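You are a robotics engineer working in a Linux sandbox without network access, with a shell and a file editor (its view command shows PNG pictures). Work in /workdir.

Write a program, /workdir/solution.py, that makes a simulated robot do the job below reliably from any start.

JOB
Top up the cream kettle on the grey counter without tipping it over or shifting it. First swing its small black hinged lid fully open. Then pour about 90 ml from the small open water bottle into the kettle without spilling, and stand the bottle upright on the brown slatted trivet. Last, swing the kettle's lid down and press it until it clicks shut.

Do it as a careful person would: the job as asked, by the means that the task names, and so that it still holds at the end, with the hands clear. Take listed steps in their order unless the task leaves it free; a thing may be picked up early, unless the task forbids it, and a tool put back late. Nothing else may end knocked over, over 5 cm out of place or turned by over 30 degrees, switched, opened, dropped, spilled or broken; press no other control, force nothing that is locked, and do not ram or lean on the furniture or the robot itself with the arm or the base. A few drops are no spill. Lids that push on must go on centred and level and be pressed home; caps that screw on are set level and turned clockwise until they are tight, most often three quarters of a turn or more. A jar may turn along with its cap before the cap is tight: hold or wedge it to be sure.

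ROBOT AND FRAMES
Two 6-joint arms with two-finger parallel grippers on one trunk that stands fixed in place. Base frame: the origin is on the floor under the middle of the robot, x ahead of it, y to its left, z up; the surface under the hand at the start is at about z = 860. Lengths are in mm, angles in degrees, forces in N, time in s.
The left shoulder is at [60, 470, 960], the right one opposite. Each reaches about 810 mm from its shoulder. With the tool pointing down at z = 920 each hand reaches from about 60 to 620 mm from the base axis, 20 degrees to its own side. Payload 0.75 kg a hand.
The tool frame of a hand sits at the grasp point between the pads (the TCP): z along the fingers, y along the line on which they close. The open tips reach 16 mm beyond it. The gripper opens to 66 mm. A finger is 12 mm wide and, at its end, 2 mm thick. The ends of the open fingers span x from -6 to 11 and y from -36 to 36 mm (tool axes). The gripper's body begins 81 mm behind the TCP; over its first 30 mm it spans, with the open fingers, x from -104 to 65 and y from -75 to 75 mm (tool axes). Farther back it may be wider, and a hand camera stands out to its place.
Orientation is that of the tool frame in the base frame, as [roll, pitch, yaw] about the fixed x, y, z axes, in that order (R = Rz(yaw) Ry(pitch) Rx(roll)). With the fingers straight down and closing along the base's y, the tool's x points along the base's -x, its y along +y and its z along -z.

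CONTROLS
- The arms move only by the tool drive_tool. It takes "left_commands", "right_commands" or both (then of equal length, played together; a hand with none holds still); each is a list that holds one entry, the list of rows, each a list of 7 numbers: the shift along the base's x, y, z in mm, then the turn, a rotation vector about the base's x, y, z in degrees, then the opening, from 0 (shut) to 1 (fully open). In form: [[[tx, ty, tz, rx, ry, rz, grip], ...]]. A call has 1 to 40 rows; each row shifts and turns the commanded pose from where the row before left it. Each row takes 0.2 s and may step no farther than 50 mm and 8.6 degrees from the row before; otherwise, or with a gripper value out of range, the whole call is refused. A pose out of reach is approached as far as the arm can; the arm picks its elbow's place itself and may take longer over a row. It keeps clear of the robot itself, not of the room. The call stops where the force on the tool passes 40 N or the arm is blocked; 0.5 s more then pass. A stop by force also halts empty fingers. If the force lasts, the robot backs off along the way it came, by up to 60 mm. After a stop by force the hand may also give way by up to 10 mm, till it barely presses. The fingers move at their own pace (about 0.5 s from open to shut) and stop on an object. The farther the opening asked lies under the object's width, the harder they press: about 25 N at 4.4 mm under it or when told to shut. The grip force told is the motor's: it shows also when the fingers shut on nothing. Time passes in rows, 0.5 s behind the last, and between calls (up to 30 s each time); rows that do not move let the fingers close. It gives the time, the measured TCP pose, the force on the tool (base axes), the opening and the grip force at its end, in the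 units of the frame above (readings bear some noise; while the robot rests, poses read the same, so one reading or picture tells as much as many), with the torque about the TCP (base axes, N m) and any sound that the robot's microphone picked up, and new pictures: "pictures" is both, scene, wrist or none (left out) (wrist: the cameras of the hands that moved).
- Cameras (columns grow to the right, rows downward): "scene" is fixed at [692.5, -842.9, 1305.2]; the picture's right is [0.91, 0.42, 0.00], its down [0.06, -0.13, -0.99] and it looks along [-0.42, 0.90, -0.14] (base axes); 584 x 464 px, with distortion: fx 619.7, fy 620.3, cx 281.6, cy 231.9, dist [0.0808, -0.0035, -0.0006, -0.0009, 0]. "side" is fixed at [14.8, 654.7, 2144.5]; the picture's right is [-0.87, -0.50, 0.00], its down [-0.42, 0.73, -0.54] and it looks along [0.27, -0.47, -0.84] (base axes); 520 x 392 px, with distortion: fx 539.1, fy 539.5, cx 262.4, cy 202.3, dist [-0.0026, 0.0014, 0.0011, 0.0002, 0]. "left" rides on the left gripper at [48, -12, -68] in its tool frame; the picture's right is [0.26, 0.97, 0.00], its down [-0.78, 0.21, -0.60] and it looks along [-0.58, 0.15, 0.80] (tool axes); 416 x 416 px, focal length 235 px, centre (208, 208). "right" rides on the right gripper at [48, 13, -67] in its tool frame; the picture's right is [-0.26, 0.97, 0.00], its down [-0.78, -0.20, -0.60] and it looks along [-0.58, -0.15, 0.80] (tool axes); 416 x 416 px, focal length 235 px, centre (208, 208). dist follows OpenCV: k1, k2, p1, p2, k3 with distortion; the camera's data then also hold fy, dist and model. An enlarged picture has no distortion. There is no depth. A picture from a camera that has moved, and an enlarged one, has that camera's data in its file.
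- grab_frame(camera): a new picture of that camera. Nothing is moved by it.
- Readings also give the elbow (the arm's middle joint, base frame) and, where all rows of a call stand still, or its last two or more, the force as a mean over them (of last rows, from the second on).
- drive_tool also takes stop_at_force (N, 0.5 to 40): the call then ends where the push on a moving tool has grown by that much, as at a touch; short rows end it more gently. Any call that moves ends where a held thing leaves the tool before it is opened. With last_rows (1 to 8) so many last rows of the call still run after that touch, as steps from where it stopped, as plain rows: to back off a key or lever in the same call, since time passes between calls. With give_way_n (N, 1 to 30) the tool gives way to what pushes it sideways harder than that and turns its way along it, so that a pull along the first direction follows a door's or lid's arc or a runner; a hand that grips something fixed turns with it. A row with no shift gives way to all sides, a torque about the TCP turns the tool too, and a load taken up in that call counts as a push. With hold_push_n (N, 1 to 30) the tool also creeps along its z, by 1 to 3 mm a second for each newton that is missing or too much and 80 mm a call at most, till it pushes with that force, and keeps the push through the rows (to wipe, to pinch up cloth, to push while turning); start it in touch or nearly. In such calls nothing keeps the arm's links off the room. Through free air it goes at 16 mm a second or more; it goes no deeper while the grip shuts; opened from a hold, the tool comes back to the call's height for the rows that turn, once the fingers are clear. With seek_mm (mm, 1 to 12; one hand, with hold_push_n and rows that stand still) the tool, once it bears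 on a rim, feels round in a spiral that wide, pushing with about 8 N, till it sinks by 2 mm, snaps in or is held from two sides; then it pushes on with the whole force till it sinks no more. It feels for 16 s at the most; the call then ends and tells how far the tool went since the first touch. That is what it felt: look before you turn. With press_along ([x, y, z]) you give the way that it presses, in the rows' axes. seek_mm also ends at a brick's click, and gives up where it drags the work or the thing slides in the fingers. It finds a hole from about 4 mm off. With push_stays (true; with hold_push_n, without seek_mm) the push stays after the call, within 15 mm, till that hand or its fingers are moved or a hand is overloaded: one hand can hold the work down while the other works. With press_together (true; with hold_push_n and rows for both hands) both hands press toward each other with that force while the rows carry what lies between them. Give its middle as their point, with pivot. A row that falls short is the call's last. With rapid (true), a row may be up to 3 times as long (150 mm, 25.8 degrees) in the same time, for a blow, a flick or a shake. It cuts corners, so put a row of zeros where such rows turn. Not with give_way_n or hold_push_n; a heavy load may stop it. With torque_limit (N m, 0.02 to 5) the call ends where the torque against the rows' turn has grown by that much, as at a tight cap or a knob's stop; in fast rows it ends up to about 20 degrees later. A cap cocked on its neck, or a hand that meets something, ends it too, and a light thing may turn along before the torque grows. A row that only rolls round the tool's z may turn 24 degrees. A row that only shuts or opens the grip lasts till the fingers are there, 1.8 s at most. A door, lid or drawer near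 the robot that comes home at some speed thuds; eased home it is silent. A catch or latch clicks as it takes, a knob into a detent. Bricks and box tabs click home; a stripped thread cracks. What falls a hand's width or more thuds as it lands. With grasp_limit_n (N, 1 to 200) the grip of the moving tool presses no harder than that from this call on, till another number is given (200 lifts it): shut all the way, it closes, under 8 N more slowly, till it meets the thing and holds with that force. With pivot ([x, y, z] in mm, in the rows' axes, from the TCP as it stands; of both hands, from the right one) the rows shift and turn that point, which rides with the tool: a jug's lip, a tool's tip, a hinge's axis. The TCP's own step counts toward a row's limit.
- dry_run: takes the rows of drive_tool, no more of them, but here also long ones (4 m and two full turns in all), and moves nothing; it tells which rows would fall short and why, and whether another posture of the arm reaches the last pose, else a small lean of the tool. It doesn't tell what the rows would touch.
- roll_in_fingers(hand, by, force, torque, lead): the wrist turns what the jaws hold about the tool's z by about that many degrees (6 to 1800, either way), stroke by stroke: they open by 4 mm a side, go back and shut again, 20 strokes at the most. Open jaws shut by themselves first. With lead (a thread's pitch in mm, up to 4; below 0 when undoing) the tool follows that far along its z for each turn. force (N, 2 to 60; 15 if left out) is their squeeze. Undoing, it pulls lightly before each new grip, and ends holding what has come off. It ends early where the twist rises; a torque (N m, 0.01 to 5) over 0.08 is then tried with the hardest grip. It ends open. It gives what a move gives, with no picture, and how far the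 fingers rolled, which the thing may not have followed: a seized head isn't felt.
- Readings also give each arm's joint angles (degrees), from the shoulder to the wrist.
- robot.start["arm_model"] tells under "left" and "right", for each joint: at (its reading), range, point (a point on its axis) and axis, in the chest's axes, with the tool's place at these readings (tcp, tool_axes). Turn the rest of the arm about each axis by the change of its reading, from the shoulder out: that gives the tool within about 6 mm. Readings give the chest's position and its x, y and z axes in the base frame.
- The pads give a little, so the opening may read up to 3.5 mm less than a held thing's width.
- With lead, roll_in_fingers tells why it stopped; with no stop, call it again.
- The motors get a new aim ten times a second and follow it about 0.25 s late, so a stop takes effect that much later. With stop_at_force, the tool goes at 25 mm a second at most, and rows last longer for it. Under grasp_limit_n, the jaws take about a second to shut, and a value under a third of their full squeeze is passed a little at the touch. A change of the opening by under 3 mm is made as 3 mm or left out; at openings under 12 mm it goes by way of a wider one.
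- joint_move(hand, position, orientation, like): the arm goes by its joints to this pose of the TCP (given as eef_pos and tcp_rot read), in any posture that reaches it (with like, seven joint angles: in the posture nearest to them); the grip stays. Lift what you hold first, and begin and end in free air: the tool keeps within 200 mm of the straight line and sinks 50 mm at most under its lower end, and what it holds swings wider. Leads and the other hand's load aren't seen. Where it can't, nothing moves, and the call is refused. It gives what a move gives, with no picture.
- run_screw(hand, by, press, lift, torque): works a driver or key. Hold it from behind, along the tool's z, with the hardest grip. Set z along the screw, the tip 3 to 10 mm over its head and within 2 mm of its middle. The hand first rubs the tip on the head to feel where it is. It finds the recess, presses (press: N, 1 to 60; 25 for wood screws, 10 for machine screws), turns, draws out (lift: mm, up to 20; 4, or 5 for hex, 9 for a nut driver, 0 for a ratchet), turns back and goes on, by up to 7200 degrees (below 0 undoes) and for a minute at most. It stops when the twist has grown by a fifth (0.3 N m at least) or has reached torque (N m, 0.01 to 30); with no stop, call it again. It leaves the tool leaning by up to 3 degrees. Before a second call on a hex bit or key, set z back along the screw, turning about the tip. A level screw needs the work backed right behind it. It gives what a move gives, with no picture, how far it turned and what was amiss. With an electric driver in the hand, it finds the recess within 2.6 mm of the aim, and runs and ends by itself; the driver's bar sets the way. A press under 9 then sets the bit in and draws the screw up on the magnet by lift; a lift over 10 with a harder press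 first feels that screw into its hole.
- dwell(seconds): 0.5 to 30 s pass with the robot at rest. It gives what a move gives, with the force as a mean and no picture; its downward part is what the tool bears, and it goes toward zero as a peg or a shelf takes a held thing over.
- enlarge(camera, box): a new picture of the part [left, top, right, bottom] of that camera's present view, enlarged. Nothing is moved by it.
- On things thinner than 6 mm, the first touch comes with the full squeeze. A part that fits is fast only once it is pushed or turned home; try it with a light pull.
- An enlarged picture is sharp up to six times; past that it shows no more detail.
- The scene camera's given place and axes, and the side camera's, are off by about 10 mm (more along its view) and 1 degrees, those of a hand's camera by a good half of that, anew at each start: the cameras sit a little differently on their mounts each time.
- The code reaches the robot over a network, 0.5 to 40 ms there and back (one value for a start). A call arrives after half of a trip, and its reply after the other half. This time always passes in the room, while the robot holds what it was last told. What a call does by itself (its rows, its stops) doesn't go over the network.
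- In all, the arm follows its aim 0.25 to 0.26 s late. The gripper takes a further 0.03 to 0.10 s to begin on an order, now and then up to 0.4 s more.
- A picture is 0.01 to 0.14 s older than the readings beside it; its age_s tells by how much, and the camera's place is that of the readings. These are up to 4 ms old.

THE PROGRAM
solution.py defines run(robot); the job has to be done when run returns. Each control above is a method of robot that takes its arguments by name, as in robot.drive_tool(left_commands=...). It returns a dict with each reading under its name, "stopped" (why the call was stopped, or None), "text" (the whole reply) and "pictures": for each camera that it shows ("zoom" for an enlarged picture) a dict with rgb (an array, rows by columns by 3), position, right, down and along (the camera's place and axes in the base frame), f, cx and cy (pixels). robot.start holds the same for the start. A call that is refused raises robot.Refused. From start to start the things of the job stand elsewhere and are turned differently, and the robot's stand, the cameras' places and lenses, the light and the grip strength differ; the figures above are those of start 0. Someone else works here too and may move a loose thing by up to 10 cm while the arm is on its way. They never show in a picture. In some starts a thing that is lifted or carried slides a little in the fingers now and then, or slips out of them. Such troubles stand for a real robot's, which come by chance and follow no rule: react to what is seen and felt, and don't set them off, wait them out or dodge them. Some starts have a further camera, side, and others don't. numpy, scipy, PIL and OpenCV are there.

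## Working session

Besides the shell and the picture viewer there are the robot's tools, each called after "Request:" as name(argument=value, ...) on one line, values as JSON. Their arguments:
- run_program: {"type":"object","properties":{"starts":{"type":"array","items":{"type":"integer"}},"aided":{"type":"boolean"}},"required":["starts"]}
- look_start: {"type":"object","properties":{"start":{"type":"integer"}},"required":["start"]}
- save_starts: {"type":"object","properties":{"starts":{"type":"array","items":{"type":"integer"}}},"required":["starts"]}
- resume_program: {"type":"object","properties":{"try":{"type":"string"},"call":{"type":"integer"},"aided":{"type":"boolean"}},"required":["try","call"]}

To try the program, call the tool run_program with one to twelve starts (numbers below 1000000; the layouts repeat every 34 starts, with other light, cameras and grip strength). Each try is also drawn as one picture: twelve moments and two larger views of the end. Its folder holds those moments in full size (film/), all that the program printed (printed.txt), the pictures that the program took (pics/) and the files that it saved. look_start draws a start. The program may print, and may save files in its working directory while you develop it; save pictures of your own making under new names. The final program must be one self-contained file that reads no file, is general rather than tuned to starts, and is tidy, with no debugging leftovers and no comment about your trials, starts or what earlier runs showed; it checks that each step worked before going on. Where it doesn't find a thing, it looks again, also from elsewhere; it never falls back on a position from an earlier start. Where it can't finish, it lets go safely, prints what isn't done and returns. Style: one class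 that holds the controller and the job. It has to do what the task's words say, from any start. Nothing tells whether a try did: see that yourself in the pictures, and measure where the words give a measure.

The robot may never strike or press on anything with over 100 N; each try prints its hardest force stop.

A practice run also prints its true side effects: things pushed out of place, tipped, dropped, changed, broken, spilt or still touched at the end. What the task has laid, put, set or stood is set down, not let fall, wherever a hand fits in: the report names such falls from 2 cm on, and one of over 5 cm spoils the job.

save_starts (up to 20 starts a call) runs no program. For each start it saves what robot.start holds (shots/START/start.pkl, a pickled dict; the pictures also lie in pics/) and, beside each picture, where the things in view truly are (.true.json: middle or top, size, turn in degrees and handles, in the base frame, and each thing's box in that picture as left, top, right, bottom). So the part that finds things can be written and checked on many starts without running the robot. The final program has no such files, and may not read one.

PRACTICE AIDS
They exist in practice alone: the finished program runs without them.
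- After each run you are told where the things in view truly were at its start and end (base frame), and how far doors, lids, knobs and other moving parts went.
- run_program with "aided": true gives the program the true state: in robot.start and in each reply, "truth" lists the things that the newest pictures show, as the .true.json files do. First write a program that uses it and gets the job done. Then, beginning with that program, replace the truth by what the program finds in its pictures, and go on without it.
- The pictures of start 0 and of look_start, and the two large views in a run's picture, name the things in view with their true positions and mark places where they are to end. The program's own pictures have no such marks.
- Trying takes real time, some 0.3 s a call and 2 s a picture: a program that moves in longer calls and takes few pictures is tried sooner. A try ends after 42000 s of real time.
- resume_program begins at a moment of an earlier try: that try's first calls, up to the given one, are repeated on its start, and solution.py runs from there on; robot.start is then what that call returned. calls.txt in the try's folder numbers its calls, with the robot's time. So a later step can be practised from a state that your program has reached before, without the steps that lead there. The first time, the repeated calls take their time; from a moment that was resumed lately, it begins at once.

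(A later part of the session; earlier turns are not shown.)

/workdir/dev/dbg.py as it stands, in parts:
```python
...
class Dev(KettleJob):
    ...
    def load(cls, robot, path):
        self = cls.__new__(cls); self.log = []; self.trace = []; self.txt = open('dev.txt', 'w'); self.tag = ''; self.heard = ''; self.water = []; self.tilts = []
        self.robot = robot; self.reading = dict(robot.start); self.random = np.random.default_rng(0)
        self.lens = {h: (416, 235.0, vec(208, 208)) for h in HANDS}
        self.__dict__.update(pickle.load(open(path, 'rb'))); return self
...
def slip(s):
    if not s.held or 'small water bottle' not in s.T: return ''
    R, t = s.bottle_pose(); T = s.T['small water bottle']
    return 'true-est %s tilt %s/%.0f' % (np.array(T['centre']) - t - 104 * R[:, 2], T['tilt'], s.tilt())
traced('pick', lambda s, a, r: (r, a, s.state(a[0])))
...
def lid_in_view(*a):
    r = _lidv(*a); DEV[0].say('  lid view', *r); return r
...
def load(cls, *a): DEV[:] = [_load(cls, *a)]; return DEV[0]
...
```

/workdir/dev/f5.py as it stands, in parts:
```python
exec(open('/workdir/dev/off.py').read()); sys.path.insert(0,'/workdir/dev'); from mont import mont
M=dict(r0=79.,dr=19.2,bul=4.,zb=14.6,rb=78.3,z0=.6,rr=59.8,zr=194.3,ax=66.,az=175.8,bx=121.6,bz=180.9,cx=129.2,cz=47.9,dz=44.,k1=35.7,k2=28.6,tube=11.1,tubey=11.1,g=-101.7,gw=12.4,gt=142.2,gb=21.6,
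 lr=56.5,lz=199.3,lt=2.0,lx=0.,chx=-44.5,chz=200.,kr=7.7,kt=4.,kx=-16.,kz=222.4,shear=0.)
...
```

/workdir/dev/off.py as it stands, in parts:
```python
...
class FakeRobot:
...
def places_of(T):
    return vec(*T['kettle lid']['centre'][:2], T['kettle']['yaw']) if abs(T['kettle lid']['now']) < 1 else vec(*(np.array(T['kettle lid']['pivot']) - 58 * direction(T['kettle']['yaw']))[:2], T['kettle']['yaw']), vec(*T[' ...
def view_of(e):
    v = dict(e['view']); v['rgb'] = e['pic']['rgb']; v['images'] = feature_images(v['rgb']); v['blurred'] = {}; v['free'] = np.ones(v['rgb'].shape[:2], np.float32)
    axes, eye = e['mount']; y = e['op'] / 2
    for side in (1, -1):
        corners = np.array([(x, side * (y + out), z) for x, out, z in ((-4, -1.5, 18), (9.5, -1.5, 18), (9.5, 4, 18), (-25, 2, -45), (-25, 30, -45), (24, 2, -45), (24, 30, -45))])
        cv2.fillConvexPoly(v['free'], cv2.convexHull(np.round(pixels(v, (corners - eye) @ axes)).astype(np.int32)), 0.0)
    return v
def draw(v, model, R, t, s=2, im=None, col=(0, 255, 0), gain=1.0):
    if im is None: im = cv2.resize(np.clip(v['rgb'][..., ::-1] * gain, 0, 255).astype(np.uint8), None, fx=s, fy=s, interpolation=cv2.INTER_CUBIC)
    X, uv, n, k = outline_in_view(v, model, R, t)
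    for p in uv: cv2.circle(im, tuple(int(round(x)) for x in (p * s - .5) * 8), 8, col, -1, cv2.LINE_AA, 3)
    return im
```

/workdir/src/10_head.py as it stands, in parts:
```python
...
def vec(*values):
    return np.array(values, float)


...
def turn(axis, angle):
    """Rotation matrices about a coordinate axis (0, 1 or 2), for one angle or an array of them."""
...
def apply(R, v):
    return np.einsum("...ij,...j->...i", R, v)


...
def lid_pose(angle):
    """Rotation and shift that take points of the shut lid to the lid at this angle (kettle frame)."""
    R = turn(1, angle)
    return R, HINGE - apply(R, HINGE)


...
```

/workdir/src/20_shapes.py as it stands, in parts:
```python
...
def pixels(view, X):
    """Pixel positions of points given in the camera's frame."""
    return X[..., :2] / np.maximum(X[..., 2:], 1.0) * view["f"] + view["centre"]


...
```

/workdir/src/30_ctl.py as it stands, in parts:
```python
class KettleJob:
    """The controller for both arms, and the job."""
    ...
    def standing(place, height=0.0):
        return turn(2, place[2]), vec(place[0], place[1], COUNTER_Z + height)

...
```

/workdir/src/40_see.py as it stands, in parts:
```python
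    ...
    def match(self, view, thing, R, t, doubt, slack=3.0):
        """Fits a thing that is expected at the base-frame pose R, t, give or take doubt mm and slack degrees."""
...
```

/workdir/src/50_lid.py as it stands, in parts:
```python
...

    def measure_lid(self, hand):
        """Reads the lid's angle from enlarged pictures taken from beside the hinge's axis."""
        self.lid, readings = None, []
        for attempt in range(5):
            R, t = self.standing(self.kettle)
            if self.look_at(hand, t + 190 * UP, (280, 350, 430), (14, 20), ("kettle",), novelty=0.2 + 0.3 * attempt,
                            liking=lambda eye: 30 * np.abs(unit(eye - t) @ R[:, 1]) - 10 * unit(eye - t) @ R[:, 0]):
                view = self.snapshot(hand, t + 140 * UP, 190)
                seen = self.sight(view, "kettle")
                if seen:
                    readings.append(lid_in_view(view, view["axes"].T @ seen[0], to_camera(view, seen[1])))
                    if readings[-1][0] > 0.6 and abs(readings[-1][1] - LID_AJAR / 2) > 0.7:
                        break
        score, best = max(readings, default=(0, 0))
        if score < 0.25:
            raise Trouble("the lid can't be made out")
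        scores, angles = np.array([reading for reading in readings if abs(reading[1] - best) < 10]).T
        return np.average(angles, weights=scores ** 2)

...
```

```bash
cd /workdir; for s in 39 45 54 64 52 36 47 57; do echo == $s; grep -v ' rec \|level view\|SLOW\|lid view\|close_in\|pinch_knob\|STORED\|search_trivet\|survey\|plan_lever' runs/025_start$s/dev.txt | sed 's/F \[.*//; s/true-est/te/; s/measure_/m_/; s/TEXT heard//' | cut -c1-110; done
```

```text
== 39
[84 112 4m] m_lid 2.50 TRUE lid 2.9 kshift [-1.  0.  0.] tilt 0
[99 139 5m] hook_lid right [ 0.8  0.  -0.6] 29.00 1 
[105 146 5m] m_lid 86.00 TRUE lid 81.8 kshift [-1.  0.  0.] tilt 0
[119 164 6m] m_water True [150.1] 
[119 164 6m] plan_leg 3 1 [480.1  51.9 860. ]
[134 189 7m]   slide view 0.90 26.00
[135 191 7m] check_hold SLID to 121.67 te [ -4.7  -4.3 -21.6] tilt 5/0
[135 191 7m] pick True ('right', 0) 
[137 192 7m]   slide view 0.59 19.00
[139 194 7m]   slide view 0.59 19.00
[146 204 8m] put [481.3  54.5   0. ]
[151 209 8m] plan_leg 3 1 [483.7  65.1 860. ]
[153 214 8m] REFUSED joint_move it found no way there; nothing moved
[171 236 9m] pick True ('right', 0) 
[173 238 10m]   slide view 0.73 0.00
[186 272 31m] pour_helping 92.61 92.48 az -59 side 90
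[195 279 31m] m_water True [150.1  94. ] te [-5.8 -4.5 -1.1] tilt 0/1
[215 325 48m] pour_helping 94.40 94.55 az -60 side 90
[223 331 49m] m_water True [150.1  94.   62.9] te [-6.4 -4.1 -0.5] tilt 1/1
[227 336 49m]   slide view 0.74 1.00
[243 356 50m] put [484.  67.   0.]
[249 364 51m] plan_leg 1 0 None
[272 393 52m] pick True ('left', 8) 
[295 420 54m] put [342.4 280.9   0. ]
[303 430 54m] top_up POURED 87.19 [337.0, 277.0, 972.0] [334.0, 282.0, 864.0]
[323 464 56m] hook_lid right [ 0.9  0.  -0.5] -29.00 -1 
[325 466 56m] m_lid 3.25 TRUE lid 2.9 kshift [-1.  0.  0.] tilt 0
[340 490 58m] : click
[344 495 58m] pinch_lid right 
[347 498 58m] m_lid -0.75 TRUE lid -0.0 kshift [-1.  0.  0.] tilt 0
== 45
[83 114 4m] m_lid 2.25 TRUE lid 2.9 kshift [-2.  0.  0.] tilt 0
[98 143 5m] hook_lid right [ 0.8  0.  -0.6] -29.00 1 
[100 145 5m] m_lid 86.00 TRUE lid 82.0 kshift [-2.  0.  0.] tilt 0
[115 164 6m] m_water True [163.6] 
[115 164 6m] plan_leg 4 1 [465.2  23.5 860. ]
[140 197 8m] pick True ('right', 8) 
[154 235 27m] pour_helping 91.87 91.78 az -39 side 90
[170 248 28m] m_water True [163.6 124.2] te [-1.7 -1.   0.3] tilt 0/0
[189 292 46m] pour_helping 94.63 94.60 az -40 side 90
[196 298 47m] m_water True [163.6 124.2  71.1] te [-1.8 -1.   0. ] tilt 0/0
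[215 323 49m] put [465.8  25.2   0. ]
[220 329 49m] plan_leg 1 0 None
[239 356 50m] pick True ('left', 8) 
[262 385 52m] put [342.6 191.    0. ]
[280 404 53m] top_up POURED 92.50 [338.0, 192.0, 972.0] [336.0, 199.0, 864.0]
[293 432 55m] hook_lid right [ 0.8  0.  -0.6] 29.00 1 
[295 433 55m] m_lid 2.25 TRUE lid 2.9 kshift [-2.  0.  0.] tilt 0
[311 456 56m] : click
[315 462 56m] pinch_lid right 
[318 465 57m] m_lid -0.50 TRUE lid -0.0 kshift [-2.  0.  0.] tilt 0
== 54
[86 116 4m] m_lid 2.75 TRUE lid 2.9 kshift [-1. -1.  0.] tilt 0
[106 146 5m] hook_lid right [ 0.8  0.  -0.6] 29.00 1 
[110 151 6m] m_lid 2.50 TRUE lid 81.8 kshift [-1. -1.  0.] tilt 0
[122 176 7m] hook_lid right [ 0.8  0.  -0.6] -29.00 1 
[124 178 7m] m_lid 86.00 TRUE lid 81.8 kshift [-1.  0.  0.] tilt 0
[135 189 7m] m_water True [152.3] 
[135 189 7m] plan_leg 3 1 [532.  30. 860.]
[158 219 8m] pick True ('right', 0) 
[174 257 30m] pour_helping 92.49 92.48 az -69 side 90
[177 258 30m] REFUSED joint_move it found no way there; nothing moved
[190 270 31m] m_water True [152.3  96.2] te [-4.4 -6.5  0.5] tilt 1/1
[209 313 48m] pour_helping 94.36 94.27 az -70 side 90
[218 320 49m] m_water True [152.3  96.2  67.1] te [-4.4 -6.3  0.4] tilt 1/1
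[235 343 50m] put [533.7  30.5   0. ]
[240 348 51m] plan_leg 1 0 None
[258 370 53m] pick True ('left', 8) 
[281 397 54m] put [540.8 209.5   0. ]
[288 405 55m] top_up POURED 85.12 [536.0, 206.0, 972.0] [544.0, 217.0, 864.0]
[308 438 57m] hook_lid right [ 0.9  0.  -0.5] -29.00 1 
[310 440 57m] m_lid 2.25 TRUE lid 2.9 kshift [-1.  0.  0.] tilt 0
[324 459 58m] : click
[328 465 58m] pinch_lid right 
[332 470 58m] m_lid -0.25 TRUE lid -0.0 kshift [-1.  0.  0.] tilt 0
== 64
[81 112 4m] m_lid 2.07 TRUE lid 2.8 kshift [-0.  -0.5  1. ] tilt 0
[95 141 5m] hook_lid right [ 0.8  0.  -0.6] -29.00 -1 
[97 143 6m] m_lid 86.00 TRUE lid 82.0 kshift [-0.  -0.5  1. ] tilt 0
[116 170 7m] m_water True [159.3] 
[116 170 7m] plan_leg 3 1 [524.9  63.6 860. ]
[122 180 7m] REFUSED joint_move it found no way there; nothing moved
[135 197 8m] pick True ('right', 0) 
[139 202 8m]   slide view 0.78 -3.00
[145 208 8m]   slide view 0.79 -3.00
[150 235 39m] pour_helping 92.10 91.99 az -49 side 90
[151 235 39m]   slide view 0.73 -3.00
[158 241 40m] m_water True [159.3 105.7] te [-2.1 -1.3 -1.1] tilt 3/0
[161 244 40m]   slide view 0.74 -3.50
[170 256 41m]   slide view 0.75 -3.00
[176 285 52m] pour_helping 93.95 93.82 az -49 side 90
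[177 285 52m]   slide view 0.63 -6.50
[183 290 52m] m_water True [159.3 105.7  71.7] te [-6.7 -4.2 -2.3] tilt 5/0
[186 294 53m]   slide view 0.69 -6.50
[188 297 53m]   slide view 0.74 -6.50
[190 299 53m]   slide view 0.69 -6.50
[201 314 54m] put [527.3  63.1   0. ]
[206 320 54m] plan_leg 1 0 None
[224 345 56m] pick True ('left', 8) 
[246 371 57m] put [474.4 237.2   0. ]
[254 383 58m] top_up POURED 87.67 [468.0, 242.0, 972.0] [467.0, 252.0, 864.0]
[265 409 59m] hook_lid right [ 0.9  0.  -0.5] 29.00 1 
[267 411 59m] m_lid 3.00 TRUE lid 2.8 kshift [-0.   0.5  1. ] tilt 0
[284 434 61m] : click
[288 440 61m] pinch_lid right 
[292 444 61m] m_lid -0.25 TRUE lid -0.0 kshift [-1.  -0.5  1. ] tilt 0
== 52
[91 120 5m] m_lid 2.26 TRUE lid 2.9 kshift [-2.5 -2.  -3. ] tilt 0
[105 147 6m] hook_lid right [ 0.7 -0.4 -0.6] 29.00 1 
[108 150 6m] m_lid 2.25 TRUE lid 2.9 kshift [-2.5 -2.  -3. ] tilt 0
[121 175 7m] hook_lid right [ 0.7 -0.4 -0.6] -29.00 1 
[124 178 7m] m_lid 86.00 TRUE lid 82.0 kshift [-3.  -0.9 -4. ] tilt 0
[136 191 8m] m_water True [163.7] 
[136 191 8m] plan_leg 0 1 None
[138 194 8m] REFUSED joint_move it found no way there; nothing moved
[159 217 9m]   slide view 0.69 -0.50
[159 217 9m] pick True ('left', 0) 
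[174 254 27m] pour_helping 91.87 91.79 az -79 side -100
[184 263 28m] m_water True [163.7 112.6] te [ 1.9  1.  -0.6] tilt 1/2
[201 306 45m] pour_helping 93.88 93.78 az -80 side -100
[208 310 46m] m_water True [163.7 112.6  77.1] te [ 1.9  1.1 -0.7] tilt 0/0
[235 345 49m] put [401.8 260.5   0. ]
[245 359 49m] top_up POURED 86.61 [402.0, 262.0, 972.0] [405.0, 265.0, 864.0]
[273 394 51m] : click
[277 401 52m] pinch_lid left 
[283 407 52m] m_lid -0.08 TRUE lid -0.0 kshift [-4.  -2.9 -4. ] tilt 0
== 36
[86 115 4m] m_lid 3.00 TRUE lid 2.8 kshift [ 1. -1.  0.] tilt 0
[104 140 5m] pinch_lid right 
[121 163 6m] m_lid 85.53 TRUE lid 81.8 kshift [ 0. -1.  0.] tilt 0
[135 179 7m] m_water True [137.3] 
[135 179 7m] plan_leg 0 0 [478.   0. 860.]
[161 210 8m]   slide view 0.96 18.00
[162 212 8m] check_hold SLID to 114.48 te [-6.8 -6.5  0.7] tilt 1/1
[162 212 8m] pick True ('left', 0) 
[164 214 8m]   slide view 0.86 -3.00
[166 216 8m]   slide view 0.99 -3.00
[179 233 9m] put [480.1  -1.1   0. ]
[183 237 10m] plan_leg 4 1 [478.8  -2.1 860. ]
[204 265 12m] pick True ('right', 8) 
[227 316 32m] pour_helping 93.35 93.68 az -20 side -90
[232 319 33m] look_at FAILED
[234 321 33m] m_water True [137.3  75. ] te [-12.2  -3.4   0.5] tilt 1/1
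[248 359 48m] pour_helping 95.40 95.45 az -20 side -90
[253 363 48m] look_at FAILED
[255 364 49m] m_water True [137.3  75.   54.3] te [-15.1  -3.8  -0.8] tilt 3/1
[270 401 55m] pour_helping 95.52 95.77 az -20 side -90
[271 401 55m]   slide view 0.91 -6.50
[275 404 56m] look_at FAILED
[277 406 56m] m_water True [137.3  75.   54.3  44.4] te [-16.3  -4.1   2.2] tilt 4/1
[281 412 56m]   slide view 0.91 -6.50
[283 415 56m]   slide view 0.92 -4.50
[285 418 57m]   slide view 0.98 -4.50
[287 421 57m]   slide view 0.95 -4.50
[289 422 57m]   slide view 0.93 -5.00
[301 438 58m] put [478.7  -0.1   0. ]
[308 446 59m] plan_leg 1 0 None
[322 468 61m] pick True ('left', 8) 
[326 473 61m]   slide view 0.71 0.50
[333 480 62m]   slide view 0.73 1.00
[335 482 62m]   slide view 0.74 0.50
[346 497 62m] put [394.1 218.2   0. ]
[354 506 63m] top_up POURED 92.89 [389.0, 215.0, 972.0] [388.0, 228.0, 864.0]
[370 529 64m] : click
[374 534 64m] pinch_lid right 
[378 538 65m] m_lid 0.49 TRUE lid -0.0 kshift [-0.5 -1.1 -1. ] tilt 0
== 47
[6 10 0m] REFUSED joint_move it found no way there; nothing moved
[83 108 4m] m_lid 2.25 TRUE lid 2.8 kshift [0. 0. 0.] tilt 0
[99 132 5m] pinch_lid right 
[105 138 5m] m_lid 86.00 TRUE lid 81.8 kshift [0. 0. 0.] tilt 0
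[119 154 6m] m_water True [135.8] 
[119 154 6m] plan_leg 0 1 None
[142 179 7m] pick True ('left', 0) 
[155 216 25m] pour_helping 93.44 93.55 az 29 side 90
[165 224 26m] m_water True [135.8  81.4] te [-2.7 -2.5  0.1] tilt 1/1
[179 261 42m] pour_helping 96.01 95.95 az 29 side 90
[182 263 42m] REFUSED joint_move it found no way there; nothing moved
[196 276 43m] m_water True [135.8  81.4  43.1] te [-2.1 -1.4 -0.3] tilt 1/1
[226 314 46m] put [394.9 205.    0. ]
[238 328 47m] top_up POURED 92.71 [393.0, 204.0, 972.0] [399.0, 201.0, 864.0]
[257 351 49m] : click
[261 356 49m] pinch_lid right 
[265 362 49m] m_lid -1.50 TRUE lid -0.0 kshift [0. 0. 0.] tilt 0
== 57
[78 106 4m] m_lid 2.75 TRUE lid 2.9 kshift [1. 0. 0.] tilt 0
[98 134 5m] pinch_lid left 
[119 161 7m] m_lid 85.24 TRUE lid 81.7 kshift [1. 0. 0.] tilt 0
[135 180 7m] m_water True [156.1] 
[135 180 7m] plan_leg 0 1 None
[152 202 8m] pick True ('left', 0) 
[167 242 30m] pour_helping 92.28 92.42 az 29 side 90
[178 252 31m] m_water True [156.1 108. ] te [-3.5  3.4 -1.8] tilt 1/1
[195 294 48m] pour_helping 94.80 94.73 az 29 side 90
[202 298 49m] m_water True [156.1 108.   70.2] te [-4.1  3.3 -1.2] tilt 0/1
[206 304 49m]   slide view 0.76 -3.00
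[208 307 49m]   slide view 0.87 -3.00
[213 313 50m]   slide view 0.85 -3.00
[215 314 50m]   slide view 0.82 -3.00
[227 329 51m] put [336.4 438.    0. ]
[229 331 51m] REFUSED joint_move it found no way there; nothing moved
[243 346 52m] top_up POURED 85.94 [329.0, 428.0, 972.0] [332.0, 434.0, 864.0]
[245 348 52m] REFUSED joint_move it found no way there; nothing moved
[264 373 53m] : click
[268 380 53m] pinch_lid left 
[271 383 54m] m_lid -0.75 TRUE lid -0.0 kshift [-0.2  1.5  1. ] tilt 0
```

```bash
cd /workdir; sed -n '/hook_lid/,/STORED/p' runs/025_start54/dev.txt | head -12 | cut -c1-150; echo; sed -n '/hook_lid/,/STORED/p' runs/025_start52/dev.txt | head -8| cut -c1-150; echo; grep -h 'lid view' runs/025_start*/dev.txt | awk '{printf "%s/%s ", $6,$7}'; echo; grep 'rec' runs/025_start36/dev.txt | tail -22 | cut -c1-120 | sed "s/('err', array//"
```

```text
[106 146 5m] hook_lid right [ 0.8  0.  -0.6] 29.00 1 F [8.1, 4.7, -4.2] T [0.08, -0.2, 0.25] op 66.0 gf 0.1
[110 151 6m]  rec r k q0.83/167 mis 7 pre [-1. -0.  3.] ('err', array([ 3.4,  5.7, -0.2])) 
[110 151 6m]   lid view 0.67 2.50
[110 151 6m] measure_lid 2.50 TRUE lid 81.8 kshift [-1. -1.  0.] tilt 0
[114 156 6m]  rec r k q0.65/96 mis 78 pre [-5. -1. -6.] ('err', array([ 3.2,  5.6, -0.2])) 
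[116 159 6m]  rec r k q0.55/83 mis 71 pre [ 0.  1. -9.] ('err', array([ 3. ,  5.5, -0.2])) 
[116 159 6m] close_in [-0.2  1.4 -8.2]
[122 176 7m] hook_lid right [ 0.8  0.  -0.6] -29.00 1 F [12.0, 6.7, -1.4] T [0.03, -0.18, 0.29] op 66.0 gf 0.0
[124 178 7m]  rec r k q0.86/110 mis 3 pre [-2. -2. -1.] ('err', array([ 3. ,  4.5, -0.2])) 
[124 178 7m]   lid view 0.90 86.00
[124 178 7m] measure_lid 86.00 TRUE lid 81.8 kshift [-1.  0.  0.] tilt 0
[126 181 7m] STORED t 181.00

[105 147 6m] hook_lid right [ 0.7 -0.4 -0.6] 29.00 1 F [16.4, 11.1, 3.5] T [-0.13, -0.09, -0.06] op 65.6 gf 0.1
[108 150 6m]  rec r k q0.91/112 mis 33 pre [-1. -1.  2.] ('err', array([ 1.3, -3. ,  1.9])) 
[108 150 6m]   lid view 0.66 2.25
[108 150 6m] measure_lid 2.25 TRUE lid 2.9 kshift [-2.5 -2.  -3. ] tilt 0
[111 154 6m]  rec r k q0.82/67 mis 16 pre [-1. -2.  2.] ('err', array([ 1.1, -3.2,  1.8])) 
[113 156 6m]  rec r k q0.81/50 mis 2 pre [ 0. -1.  0.] ('err', array([ 0.9, -3.5,  1.8])) 
[113 156 6m] close_in [ 0.7 -1.1 -0.2]
[118 169 7m] SLOW drive_tool wall 26 sim 8.6 

0.81/3.00 0.28/86.00 0.53/86.00 0.36/86.00 0.37/86.00 0.34/83.00 0.84/1.00 0.85/0.00 0.80/1.50 0.70/2.00 0.86/2.75 0.85/86.00 0.79/2.50 0.52/86.00 0.63/86.00 0.91/3.25 0.84/-0.75 0.91/2.50 0.45/86.00 0.74/85.00 0.69/2.25 0.77/86.00 0.77/2.25 0.90/-0.50 0.72/2.25 0.44/86.00 0.72/86.00 0.73/-1.50 0.85/2.00 0.67/2.00 0.85/2.00 0.63/3.50 0.66/2.25 0.70/86.00 0.55/-0.25 0.78/0.00 0.87/2.75 0.67/2.50 0.90/86.00 0.91/2.25 0.90/-0.25 0.88/2.75 0.24/86.00 0.56/85.00 0.38/86.00 0.43/84.00 0.46/86.00 0.63/-0.75 0.80/1.75 0.68/2.00 0.62/1.75 0.72/2.75 0.79/86.00 0.78/3.00 0.89/-0.25 
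[108 144 5m]  rec r k q0.82/145 mis 39 pre [-4. -3.  1.] ([10.7,  0.7,  0. ])) 
[111 149 5m]  rec r k q0.84/147 mis 4 pre [ 3. -2.  2.] ([10.6,  0.4,  0. ])) 
[113 151 6m]  rec r k q0.94/103 mis 8 pre [ 1. -0. -0.] ([10.5,  0.4,  0. ])) 
[115 153 6m]  rec r k q0.89/110 mis 17 pre [-2. -3.  0.] ([10.5,  0.2,  0. ])) 
[121 163 6m]  rec r k q0.80/122 mis 19 pre [ 3. -0.  1.] ([10.4,  0.2,  0. ])) 
[128 172 6m]  rec l b q0.82/116 mis 2 pre [ 2. -3. -1.] ([4.9, 6.3, 0. ])) 
[141 189 7m]  rec l b q0.56/67 mis 0 pre [1. 0. 1.] ([5.5, 6. , 0. ])) 
[147 194 7m]  rec l b q0.53/61 mis 1 pre [-0.  0.  1.] ([5.3, 6.2, 0. ])) 
[181 235 9m]  rec l b q0.82/115 mis 3 pre [-0. -3. -1.] ([5.8, 2.9, 0. ])) 
[189 248 10m]  rec r b q0.85/100 mis 4 pre [ 4. -1. -3.] ([8.1, 2.7, 0. ])) 
[191 250 11m]  rec r b q0.59/69 mis 1 pre [ 1.  0. -1.] ([8.6, 2.8, 0. ])) 
[217 284 13m]  rec l k q0.73/148 mis 7 pre [-0.  4.  1.] ([9.9, 1.4, 0.1])) 
[240 327 33m]  rec l k q0.69/163 mis 14 pre [ 2.  2. -0.] ([9.8, 1.9, 0.2])) 
[260 369 49m]  rec l k q0.75/156 mis 6 pre [0. 2. 0.] ([9.7, 2.2, 0.2])) 
[304 442 58m]  rec r b q0.87/123 mis 7 pre [-3. -1. -4.] ([7., 3., 0.])) 
[314 456 60m]  rec l b q0.64/77 mis 4 pre [-0.  1.  1.] ([6.2, 4. , 0. ])) 
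[316 458 60m]  rec l b q0.58/66 mis 4 pre [-0.  1.  1.] ([6.3, 4.5, 0. ])) 
[350 501 63m]  rec l b q0.84/115 mis 1 pre [-1.  1.  9.] ([3.7, 4.8, 0. ])) 
[360 513 63m]  rec r k q0.69/81 mis 30 pre [-1.  5.  1.] ([9.2, 2.8, 0.3])) 
[363 515 63m]  rec r k q0.73/71 mis 26 pre [-1.  5.  1.] ([8.8, 2.7, 0.3])) 
[376 536 65m]  rec r k q0.90/104 mis 26 pre [-2. -3.  1.] ([9.1, 2.8, 1.2])) 
[378 538 65m]  rec r k q0.85/149 mis 5 pre [1. 0. 1.] ([9. , 2.9, 1.2])) 
```

```bash
cd /workdir; cat > /tmp/l1.py <<'E'
exec(open('/workdir/dev/off.py').read())
E=[]
for f in sorted(glob.glob('runs/02[45]_start*/log.pkl')):
    for e in pickle.load(open(f,'rb')):
        if e['tag']=='measure_lid' and e['T']['kettle'] and e['T']['kettle']['tilt']<2 and 'now' in e['T']['kettle lid']:
            e['run']=f[5:16]; E.append(e)
print(len(E))
d=KettleJob(FakeRobot(0)); out=[]
for e in E:
    v=view_of(e); d.lid=None; R,t=d.standing(e['kettle'])
    fit=d.match(v,'kettle',R,t,15)
    if fit: out.append((e,fit['R'],fit['t']))
print(len(out)); pickle.dump(out,open('/tmp/lidviews.pkl','wb'))
ims=[]
for e,R,t in out:
    if e['T']['kettle lid']['now']>70:
        v=view_of(e); s=lid_in_view(v,R,t)
        if s[0]<0.5 or s[1]<70:
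            im=draw(v,partial(lid_outline,angle=82),R,t,s=2); c=(pixels(v,R@vec(20,0,235)+t)*2).astype(int); h=int(2*v['f']*115/np.linalg.norm(R@vec(20,0,235)+t))
            im=cv2.copyMakeBorder(im,600,600,600,600,0)[c[1]+600-h:c[1]+600+h,c[0]+600-h:c[0]+600+h]; im=cv2.resize(im,(250,250),interpolation=cv2.INTER_AREA)
            cv2.putText(im,'%s %.2f %.0f'%(e['run'][-2:],*s),(3,14),0,.5,(0,0,255),1); ims.append(im)
print(len(ims)); ims=ims[-12:]; ims+=[0*ims[0]]*(-len(ims)%4)
cv2.imwrite('/tmp/o.png',np.vstack([np.hstack(ims[i:i+4]) for i in range(0,len(ims),4)]))
E
python3 /tmp/l1.py
```

```text
93
87
14
```

View /tmp/o.png

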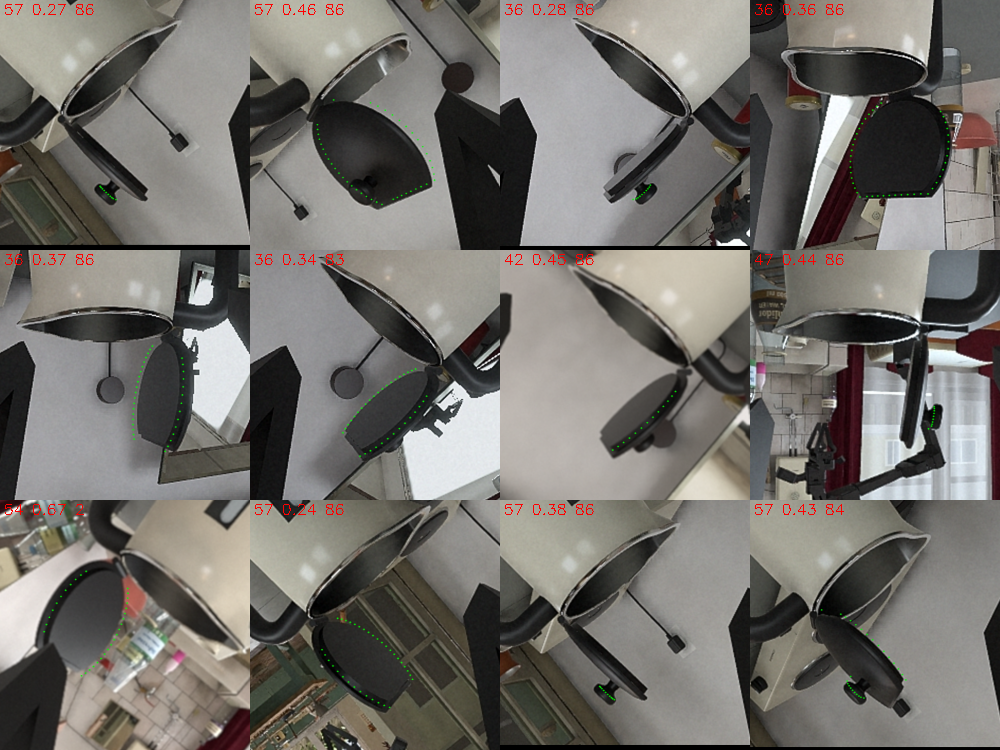

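```bash
cd /workdir; python3 - <<'E'
exec(open('/workdir/dev/off.py').read())
out=pickle.load(open('/tmp/lidviews.pkl','rb'))
seen=set()
for e,R,t in out:
    L=e['T']['kettle lid']; k=round(L['now']/40)
    if k not in seen: seen.add(k); print({a:b for a,b in L.items() if a!='box'}); print({a:b for a,b in e['T']['kettle'].items() if a!='box'})
E
cat dev/f5.py
```

```text
{'name': 'kettle lid', 'centre': [531.0, -242.0, 1062.0], 'handles': [[516.0, -245.0, 1086.0]], 'moves': 'turns', 'axis': [-0.11, 0.99, 0.0], 'pivot': [588.0, -237.0, 1059.0], 'now': 2.9, 'shut_open': [0.0, 82.0]}
{'name': 'kettle', 'centre': [558.0, -240.0, 958.0], 'size': [219.0, 156.0, 196.0], 'yaw': 6.0, 'tilt': 0, 'foot_top_z': [860.0, 1056.0], 'handles': [[651.0, -230.0, 973.0]]}
{'name': 'kettle lid', 'centre': [466.0, -352.0, 1116.0], 'handles': [[485.0, -359.0, 1136.0]], 'moves': 'turns', 'axis': [0.32, 0.95, 0.0], 'pivot': [473.0, -355.0, 1059.0], 'now': 82.0, 'shut_open': [0.0, 82.0]}
{'name': 'kettle', 'centre': [445.0, -346.0, 958.0], 'size': [219.0, 156.0, 196.0], 'yaw': -19.0, 'tilt': 0, 'foot_top_z': [860.0, 1056.0], 'handles': [[533.0, -376.0, 973.0]]}
exec(open('/workdir/dev/off.py').read()); sys.path.insert(0,'/workdir/dev'); from mont import mont
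M=dict(r0=79.,dr=19.2,bul=4.,zb=14.6,rb=78.3,z0=.6,rr=59.8,zr=194.3,ax=66.,az=175.8,bx=121.6,bz=180.9,cx=129.2,cz=47.9,dz=44.,k1=35.7,k2=28.6,tube=11.1,tubey=11.1,g=-101.7,gw=12.4,gt=142.2,gb=21.6,
 lr=56.5,lz=199.3,lt=2.0,lx=0.,chx=-44.5,chz=200.,kr=7.7,kt=4.,kx=-16.,kz=222.4,shear=0.)
M.update(r0=79.5,dr=20.2,bul=3.8,zb=13.8,rb=79.2,z0=.3,rr=59.4,zr=192.5,az=175.7,bx=120.9,bz=180.4,cx=128.7,cz=46,dz=34.3,gb=31.3,lr=57.2,lz=197.7,lt=1.4,chx=-43,chz=198.7,kr=7.7,kt=3.6,kz=219.5,kx=-15)
SG={k:4. for k in M}; SG.update(k1=10,k2=10,dz=10,cz=10,ax=.01,kx=3,kz=3,kt=.03,kr=1,z0=.4,lx=float(os.environ.get('LX',.01)),shear=float(os.environ.get('SH',.01)),tubey=.01,lt=1,r0=.5,rb=.5)
def kettle_radius(z):
    s=(z-14.6)/179.7; return M['r0']-M['dr']*s+M['bul']*s*(1-s)
def handle_curve():
    def corner(a,b,c,count):
        s=np.linspace(0,1,count,endpoint=False)[:,None]; return (1-s)**2*a+2*s*(1-s)*b+s**2*c
    a,b,c,d=vec(M['ax'],0,M['az']),vec(M['bx'],0,M['bz']),vec(M['cx'],0,M['cz']),vec(82,0,M['dz'])
    b0,b1,c0,c1=b-M['k1']*unit(b-a),b+M['k1']*unit(c-b),c-M['k2']*unit(c-b),c+M['k2']*unit(d-c)
    return np.vstack([np.linspace(a,b0,4,endpoint=False),corner(b0,b,b1,9),np.linspace(b1,c0,9,endpoint=False),corner(c0,c,c1,8),np.linspace(c1,d,3)])
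def tube(centre,radius,thickness,angles,eye,kind):
    C=centre+ring(radius,0,angles); across=np.cross(ring(1,0,angles+np.pi/2),unit(C-eye))
    N=unit(across)*np.where(dot(across,ring(1,0,angles))<0,-1,1)[:,None]
    return C+thickness*N,N,np.full(len(C),kind),np.linalg.norm(across,axis=1)>0.2
def knob_outline(eye):
    P,N,kind,seen=tube(vec(M['kx'],0,M['kz']),M['kr'],M['kt'],around(20),eye,DARK)
    behind=P+(P-eye)*((P[:,2]-201)/np.maximum(eye[2]-P[:,2],1))[:,None]
    return P,N,kind,(np.hypot(behind[:,0],behind[:,1])>64)&(N[:,2]>-0.6)
def lid_outline(eye,angle):
    R,t=lid_pose(angle); eye=R.T@(eye-t)
    angles=np.radians(np.linspace(-137,137,70 if np.linalg.norm(eye-KNOB)<200 else 46))
    P,N,kind,seen=tube(vec(M['lx'],0,M['lz']),M['lr'],M['lt'],angles,eye,DARK); view=unit(eye-P)
    seen&=(np.abs(view[:,2])>0.24)&((dot(view,ring(1,0,angles))<0.25*view[:,2])|((angle>20)&(P[:,0]<35)))
    parts=[(P,N,kind,seen&(P[:,0]<55))]
    P=np.linspace((M['chx'],-32,M['chz']),(M['chx'],32,M['chz']),10)
    parts.append(crease(P,vec(0,1,0),vec(-1,0,0),eye,DARK,np.abs(unit(eye-P)[:,2])>0.5))
    k=knob_outline(eye); P,N,kind,seen=joined(parts+[(*k[:3],k[3]&(unit(eye-KNOB)[2]>-0.2))])
    return P@R.T+t,N@R.T,kind,seen
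def kettle_fittings(eye):
    C=handle_curve(); across=np.cross(unit(np.gradient(C,axis=0)),unit(C-eye))
    parts=[(C+M['tube']*N,N,np.full(len(C),DARK),np.linalg.norm(across,axis=1)>0.5) for N in (unit(across),-unit(across))]
    z,gauge=np.linspace(28,136,12),math.radians(M['g'])
    for side,end in ((1,M['gt']),(-1,M['gb'])):
        angles=gauge+side*M['gw']/kettle_radius(z); P=ring(kettle_radius(z),z,angles)
        parts.append(crease(P,np.gradient(P,axis=0),side*ring(1,0,angles+np.pi/2),eye,DARK,dot(unit(ring(1,0.1,angles)),unit(eye-P))>0.3))
        parts.append(hoop(kettle_radius(end),end,-0.1,eye,DARK,side,gauge+vec(-8,0,8)/kettle_radius(end),0.3))
    return parts
def kparts(eye,lid):
    z=np.linspace(24,164,24)
    parts=[flanks(kettle_radius(z),z,kettle_radius(z+0.5)-kettle_radius(z-0.5),eye,LIGHT),hoop(M['r0'],M['zb'],-0.08,eye,LIGHT,-1,around(60),0.05),hoop(M['rb'],M['z0'],0.0,eye,DARK,-1,around(60),0.05),
       hoop(M['rr'],M['zr'],-0.1,eye,LIGHT,1,np.radians(np.linspace(-125,125,44)),0.05)]
    parts=[(P+M['shear']*P[:,2:]/200*vec(1,0,0),*r) for P,*r in parts]
    return parts+kettle_fittings(eye)+[lid_outline(eye,lid)]
def model(eye,lid):
    P,N,kind,seen=joined(kparts(eye,lid))
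    sight=P[:,None]+unit(eye-P)[:,None]*np.linspace(8,260,22)[:,None]
    inside=(np.abs(sight[...,2]-100)<100)&(np.hypot(sight[...,0],sight[...,1])<76.5-0.1*sight[...,2])
    inside|=(np.linalg.norm(sight-(-58,0,178),axis=-1)<24)&(P[:,2:]<170)
    inside|=(lid_distance(sight,lid,knob=False)<1)&(P[:,2:]<RIM_Z)
    return P,N,kind,seen&~inside.any(1)
d=KettleJob(FakeRobot(0)); V=[]
for f in sorted(glob.glob('/workdir/runs/*/log.pkl')):
    try: L=pickle.load(open(f,'rb'))
    except Exception: continue
    K=[e['kettle'] for e in L if isinstance(e,dict) and e.get('kettle') is not None and 'mount' in e]
    for i,e in enumerate(L):
        if not (isinstance(e,dict) and 'mount' in e and 'view' in e and K and e['T'].get('kettle lid')) or e.get('held'): continue
        if e.get('tag') not in ('survey','measure_lid','close_in','') : continue
        lid=e['T']['kettle lid']['now']; d.lid=lid; v=view_of(e); R,t=d.standing(e['kettle'] if e['kettle'] is not None else K[0])
        try: fit=d.match(v,'kettle',R,t,15 if e['kettle'] is not None else 50)
        except Exception as x: continue
        if fit and fit['quality']>.6 and fit['support']>45: V.append(dict(v=v,R=fit['R'],t=fit['t'],R0=v['axes'].T@R,lid=lid,name=f.split('/')[3]+':%d'%i,tag=e['tag']))
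print(len(V),'views')
keys=list(M); P0=np.array([M[k] for k in keys]); sg=np.array([SG[k] for k in keys])
for it,(reach,scale) in enumerate(((7,2.5),(6,2),(5,1.5),(4,1.2),(3,1),(3,.8),(3,.7),(2.5,.6),(2.5,.6))):
    S=np.diag(sg**-2); b=-S@(np.array([M[k] for k in keys])-P0); keep=[]; E=[]
    for w in V:
        v,R,t=w['v'],w['R'],w['t']; eye=-R.T@t; P,N,kind,seen=model(eye,w['lid']); X=P@R.T+t; uv=pixels(v,X); seen=seen&(X[:,2]>15)&in_picture(v,uv)
        X,uv,n,kind=X[seen],uv[seen],unit((N@R.T)[seen,:2]),kind[seen]
        off=np.arange(-reach-.5,reach+.6,.5); st=edge_strength(v['images'],uv[:,None]+off[:,None]*n[:,None],n,kind,1.); inner=st[:,1:-1]
        pk=(inner>=st[:,:-2])&(inner>st[:,2:])&(inner>3); best=(pk*np.sqrt(np.abs(inner))*np.exp(-.5*(off[1:-1]/reach)**2)).argmax(1)+1; rows=np.arange(len(X))
        a,p,c=(st[rows,best+k] for k in(-1,0,1)); tr=pk.any(1)*np.clip(p/15,0,1); gap=off[best]+np.clip(.25*(a-c)/np.minimum(a-2*p+c,-1e-6),-1,1)
        pull=v['f']/X[:,2:]*np.c_[n,-dot(n,X[:,:2]/X[:,2:])]; cen=R@(160*UP)+t; Jc=np.c_[np.cross(X-cen,pull),pull]; Js=[]
        for k in keys:
            M[k]+=.01; Q=np.concatenate([q[0] for q in kparts(eye,w['lid'])])[seen]; M[k]-=.01; Js.append(np.clip(dot(pull,(Q-P[seen])@R.T)/.01,-20,20))
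        Js=np.stack(Js,1); W=tr/(1+(gap/scale)**2)**2/(2*scale)**2; W0=np.diag(np.repeat([math.radians(2),30],3)**-2.); dr=np.r_[np.radians(to_rotvec(R@w['R0'].T)),0,0,0]
        Hi=np.linalg.inv(Jc.T@(Jc*W[:,None])+W0); B=Jc.T@(Js*W[:,None]); g=Jc.T@(W*gap)-W0@dr
        S+=Js.T@(Js*W[:,None])-B.T@Hi@B; b+=Js.T@(W*gap)-B.T@Hi@g; keep.append((Hi,B,g,cen)); E.append(np.where(tr>.3,np.abs(gap),9))
    dx=np.linalg.solve(S,b)
    for k,x in zip(keys,dx): M[k]+=x
    for w,(Hi,B,g,cen) in zip(V,keep): s=Hi@(g-B@dx); w['R']=from_rotvec(np.degrees(s[:3]))@w['R']; w['t']=cen+s[3:]-w['R']@(160*UP)
    print(it,(np.concatenate(E)<1).mean().round(3),end='; ')
print({k:round(float(x),1) for k,x in M.items()}); ims=[]
for w in [w for w in V if w['name'] in ('022_start34:50','022_start34:25','022_start36:20')]:
    v=w['v']; im=draw(v,partial(model,lid=w['lid']),w['R'],w['t'],2,gain=1.2); c=(pixels(v,w['R']@vec(20,0,115)+w['t'])*2).astype(int)
    ims.append(np.pad(im,((300,300),(300,300),(0,0)))[c[1]:c[1]+600,c[0]:c[0]+600].copy())
mont(ims,'/tmp/m.png',3,500)

pickle.dump(M,open('/tmp/M.pkl','wb'))
def est(w,part):
    v=w['v']; f=fit_outline(v,partial(body),w['R'],w['t'],(4,3,2,2),160*UP,(3,20))
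    if not f: return np.nan,0
    r=[]
    for angle in np.arange(-3,7,.25):
        X,uv,n,k=outline_in_view(v,partial(lid_outline,angle=angle),f['R'],f['t'])
        if len(X)<8: return np.nan,0
        r.append((np.tanh(edge_strength(v['images'],uv[:,None],n,k,1.0)/30).mean(),angle))
    return max(r)[::-1]
def body(eye):
    P,N,k,s=model(eye,0.); n=len(lid_outline(eye,0.)[0]); s[-n:]=False; return P,N,k,s
for w in V:
    eye=-w['R'].T@w['t']; el=np.degrees(np.arctan2(eye[2]-200,np.hypot(*eye[:2])))
    if w['lid']<10 and np.linalg.norm(eye-KNOB)>200 and el<40: print(w['name'][:3],w['tag'][:1],'el %.0f az %.0f d %.0f'%(el,heading(eye),np.linalg.norm(eye-KNOB)),w['lid'],'%.2f %.2f'%est(w,0),end=' | ')
```

```bash
cd /workdir; python3 - <<'E'
s=open('dev/f5.py').read()
s=s.replace("SG={k:4.","M.update(r0=79.5,dr=20.2,bul=3.1,zb=13.1,rb=79.3,z0=-.2,rr=59.2,zr=192.6,az=174.8,bx=120.8,bz=179.6,cx=128.6,cz=44.8,dz=33.3,k1=35.2,k2=29.4,tube=10.9,g=-102.2,gw=12.2,gt=142.6,gb=31,lr=57.4,lz=196.4,lt=1.2,chx=-42.3,chz=197.6,kr=8.,kt=3.6,kx=-12.7,kz=219.1,hx=60.5,hz=196.2,dome=0.)\ndef lid_pose(angle):\n    R=turn(1,angle); H=vec(M['hx'],0,M['hz']); return R,H-apply(R,H)\nSG={k:4.")
s=s.replace("glob.glob('/workdir/runs/*/log.pkl')","glob.glob('/workdir/runs/02[245]*/log.pkl')")
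s=s.replace("        lid=e['T']['kettle lid']['now']; d.lid=lid;","        if e['T']['kettle']['tilt']>1 or (e['T']['kettle lid']['now']<10 and i%2): continue\n        lid=e['T']['kettle lid']['now']; d.lid=lid;")
s=s.replace("print(len(V),'views')","print(len(V),'views',sum(w['lid']>70 for w in V),'open')")
s=s[:s.index("ims=[]")]+"\npickle.dump((M,[(w['name'],w['tag'],w['lid'],w['R'],w['t'],w['v']['axes'],w['v']['eye']) for w in V]),open('/tmp/M6.pkl','wb'))\n"
s=s.replace("z=np.linspace(28,136,12)","z=np.linspace(37,136,12)").replace("z,gauge=np.linspace(28,136,12)","z,gauge=np.linspace(37,136,12)")
open('dev/f6.py','w').write(s)
E
(time python3 dev/f6.py) > /tmp/a.txt 2>&1 & (LX=4 python3 dev/f6.py > /tmp/b.txt 2>&1); wait; cat /tmp/a.txt /tmp/b.txt
```

```text
296 views 61 open
0 0.792; 1 0.81; 2 0.819; 3 0.829; 4 0.836; 5 0.837; 6 0.837; 7 0.837; 8 0.836; {'r0': 79.6, 'dr': 20.0, 'bul': 2.4, 'zb': 13.0, 'rb': 79.0, 'z0': -1.2, 'rr': 59.2, 'zr': 193.4, 'ax': 66.0, 'az': 173.8, 'bx': 121.2, 'bz': 179.4, 'cx': 128.7, 'cz': 45.4, 'dz': 32.1, 'k1': 36.3, 'k2': 27.7, 'tube': 10.9, 'tubey': 11.1, 'g': -101.9, 'gw': 12.5, 'gt': 141.4, 'gb': 30.5, 'lr': 55.9, 'lz': 194.7, 'lt': 3.2, 'lx': 0.0, 'chx': -42.3, 'chz': 197.4, 'kr': 8.2, 'kt': 3.6, 'kx': -12.5, 'kz': 218.6, 'shear': -0.0, 'hx': 62.4, 'hz': 195.2, 'dome': 0.0}

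real	6m39.755s
user	3m4.996s
sys	0m51.601sbash:  6181 Killed                     ( LX=4 python3 dev/f6.py > /tmp/b.txt 2>&1 )
```

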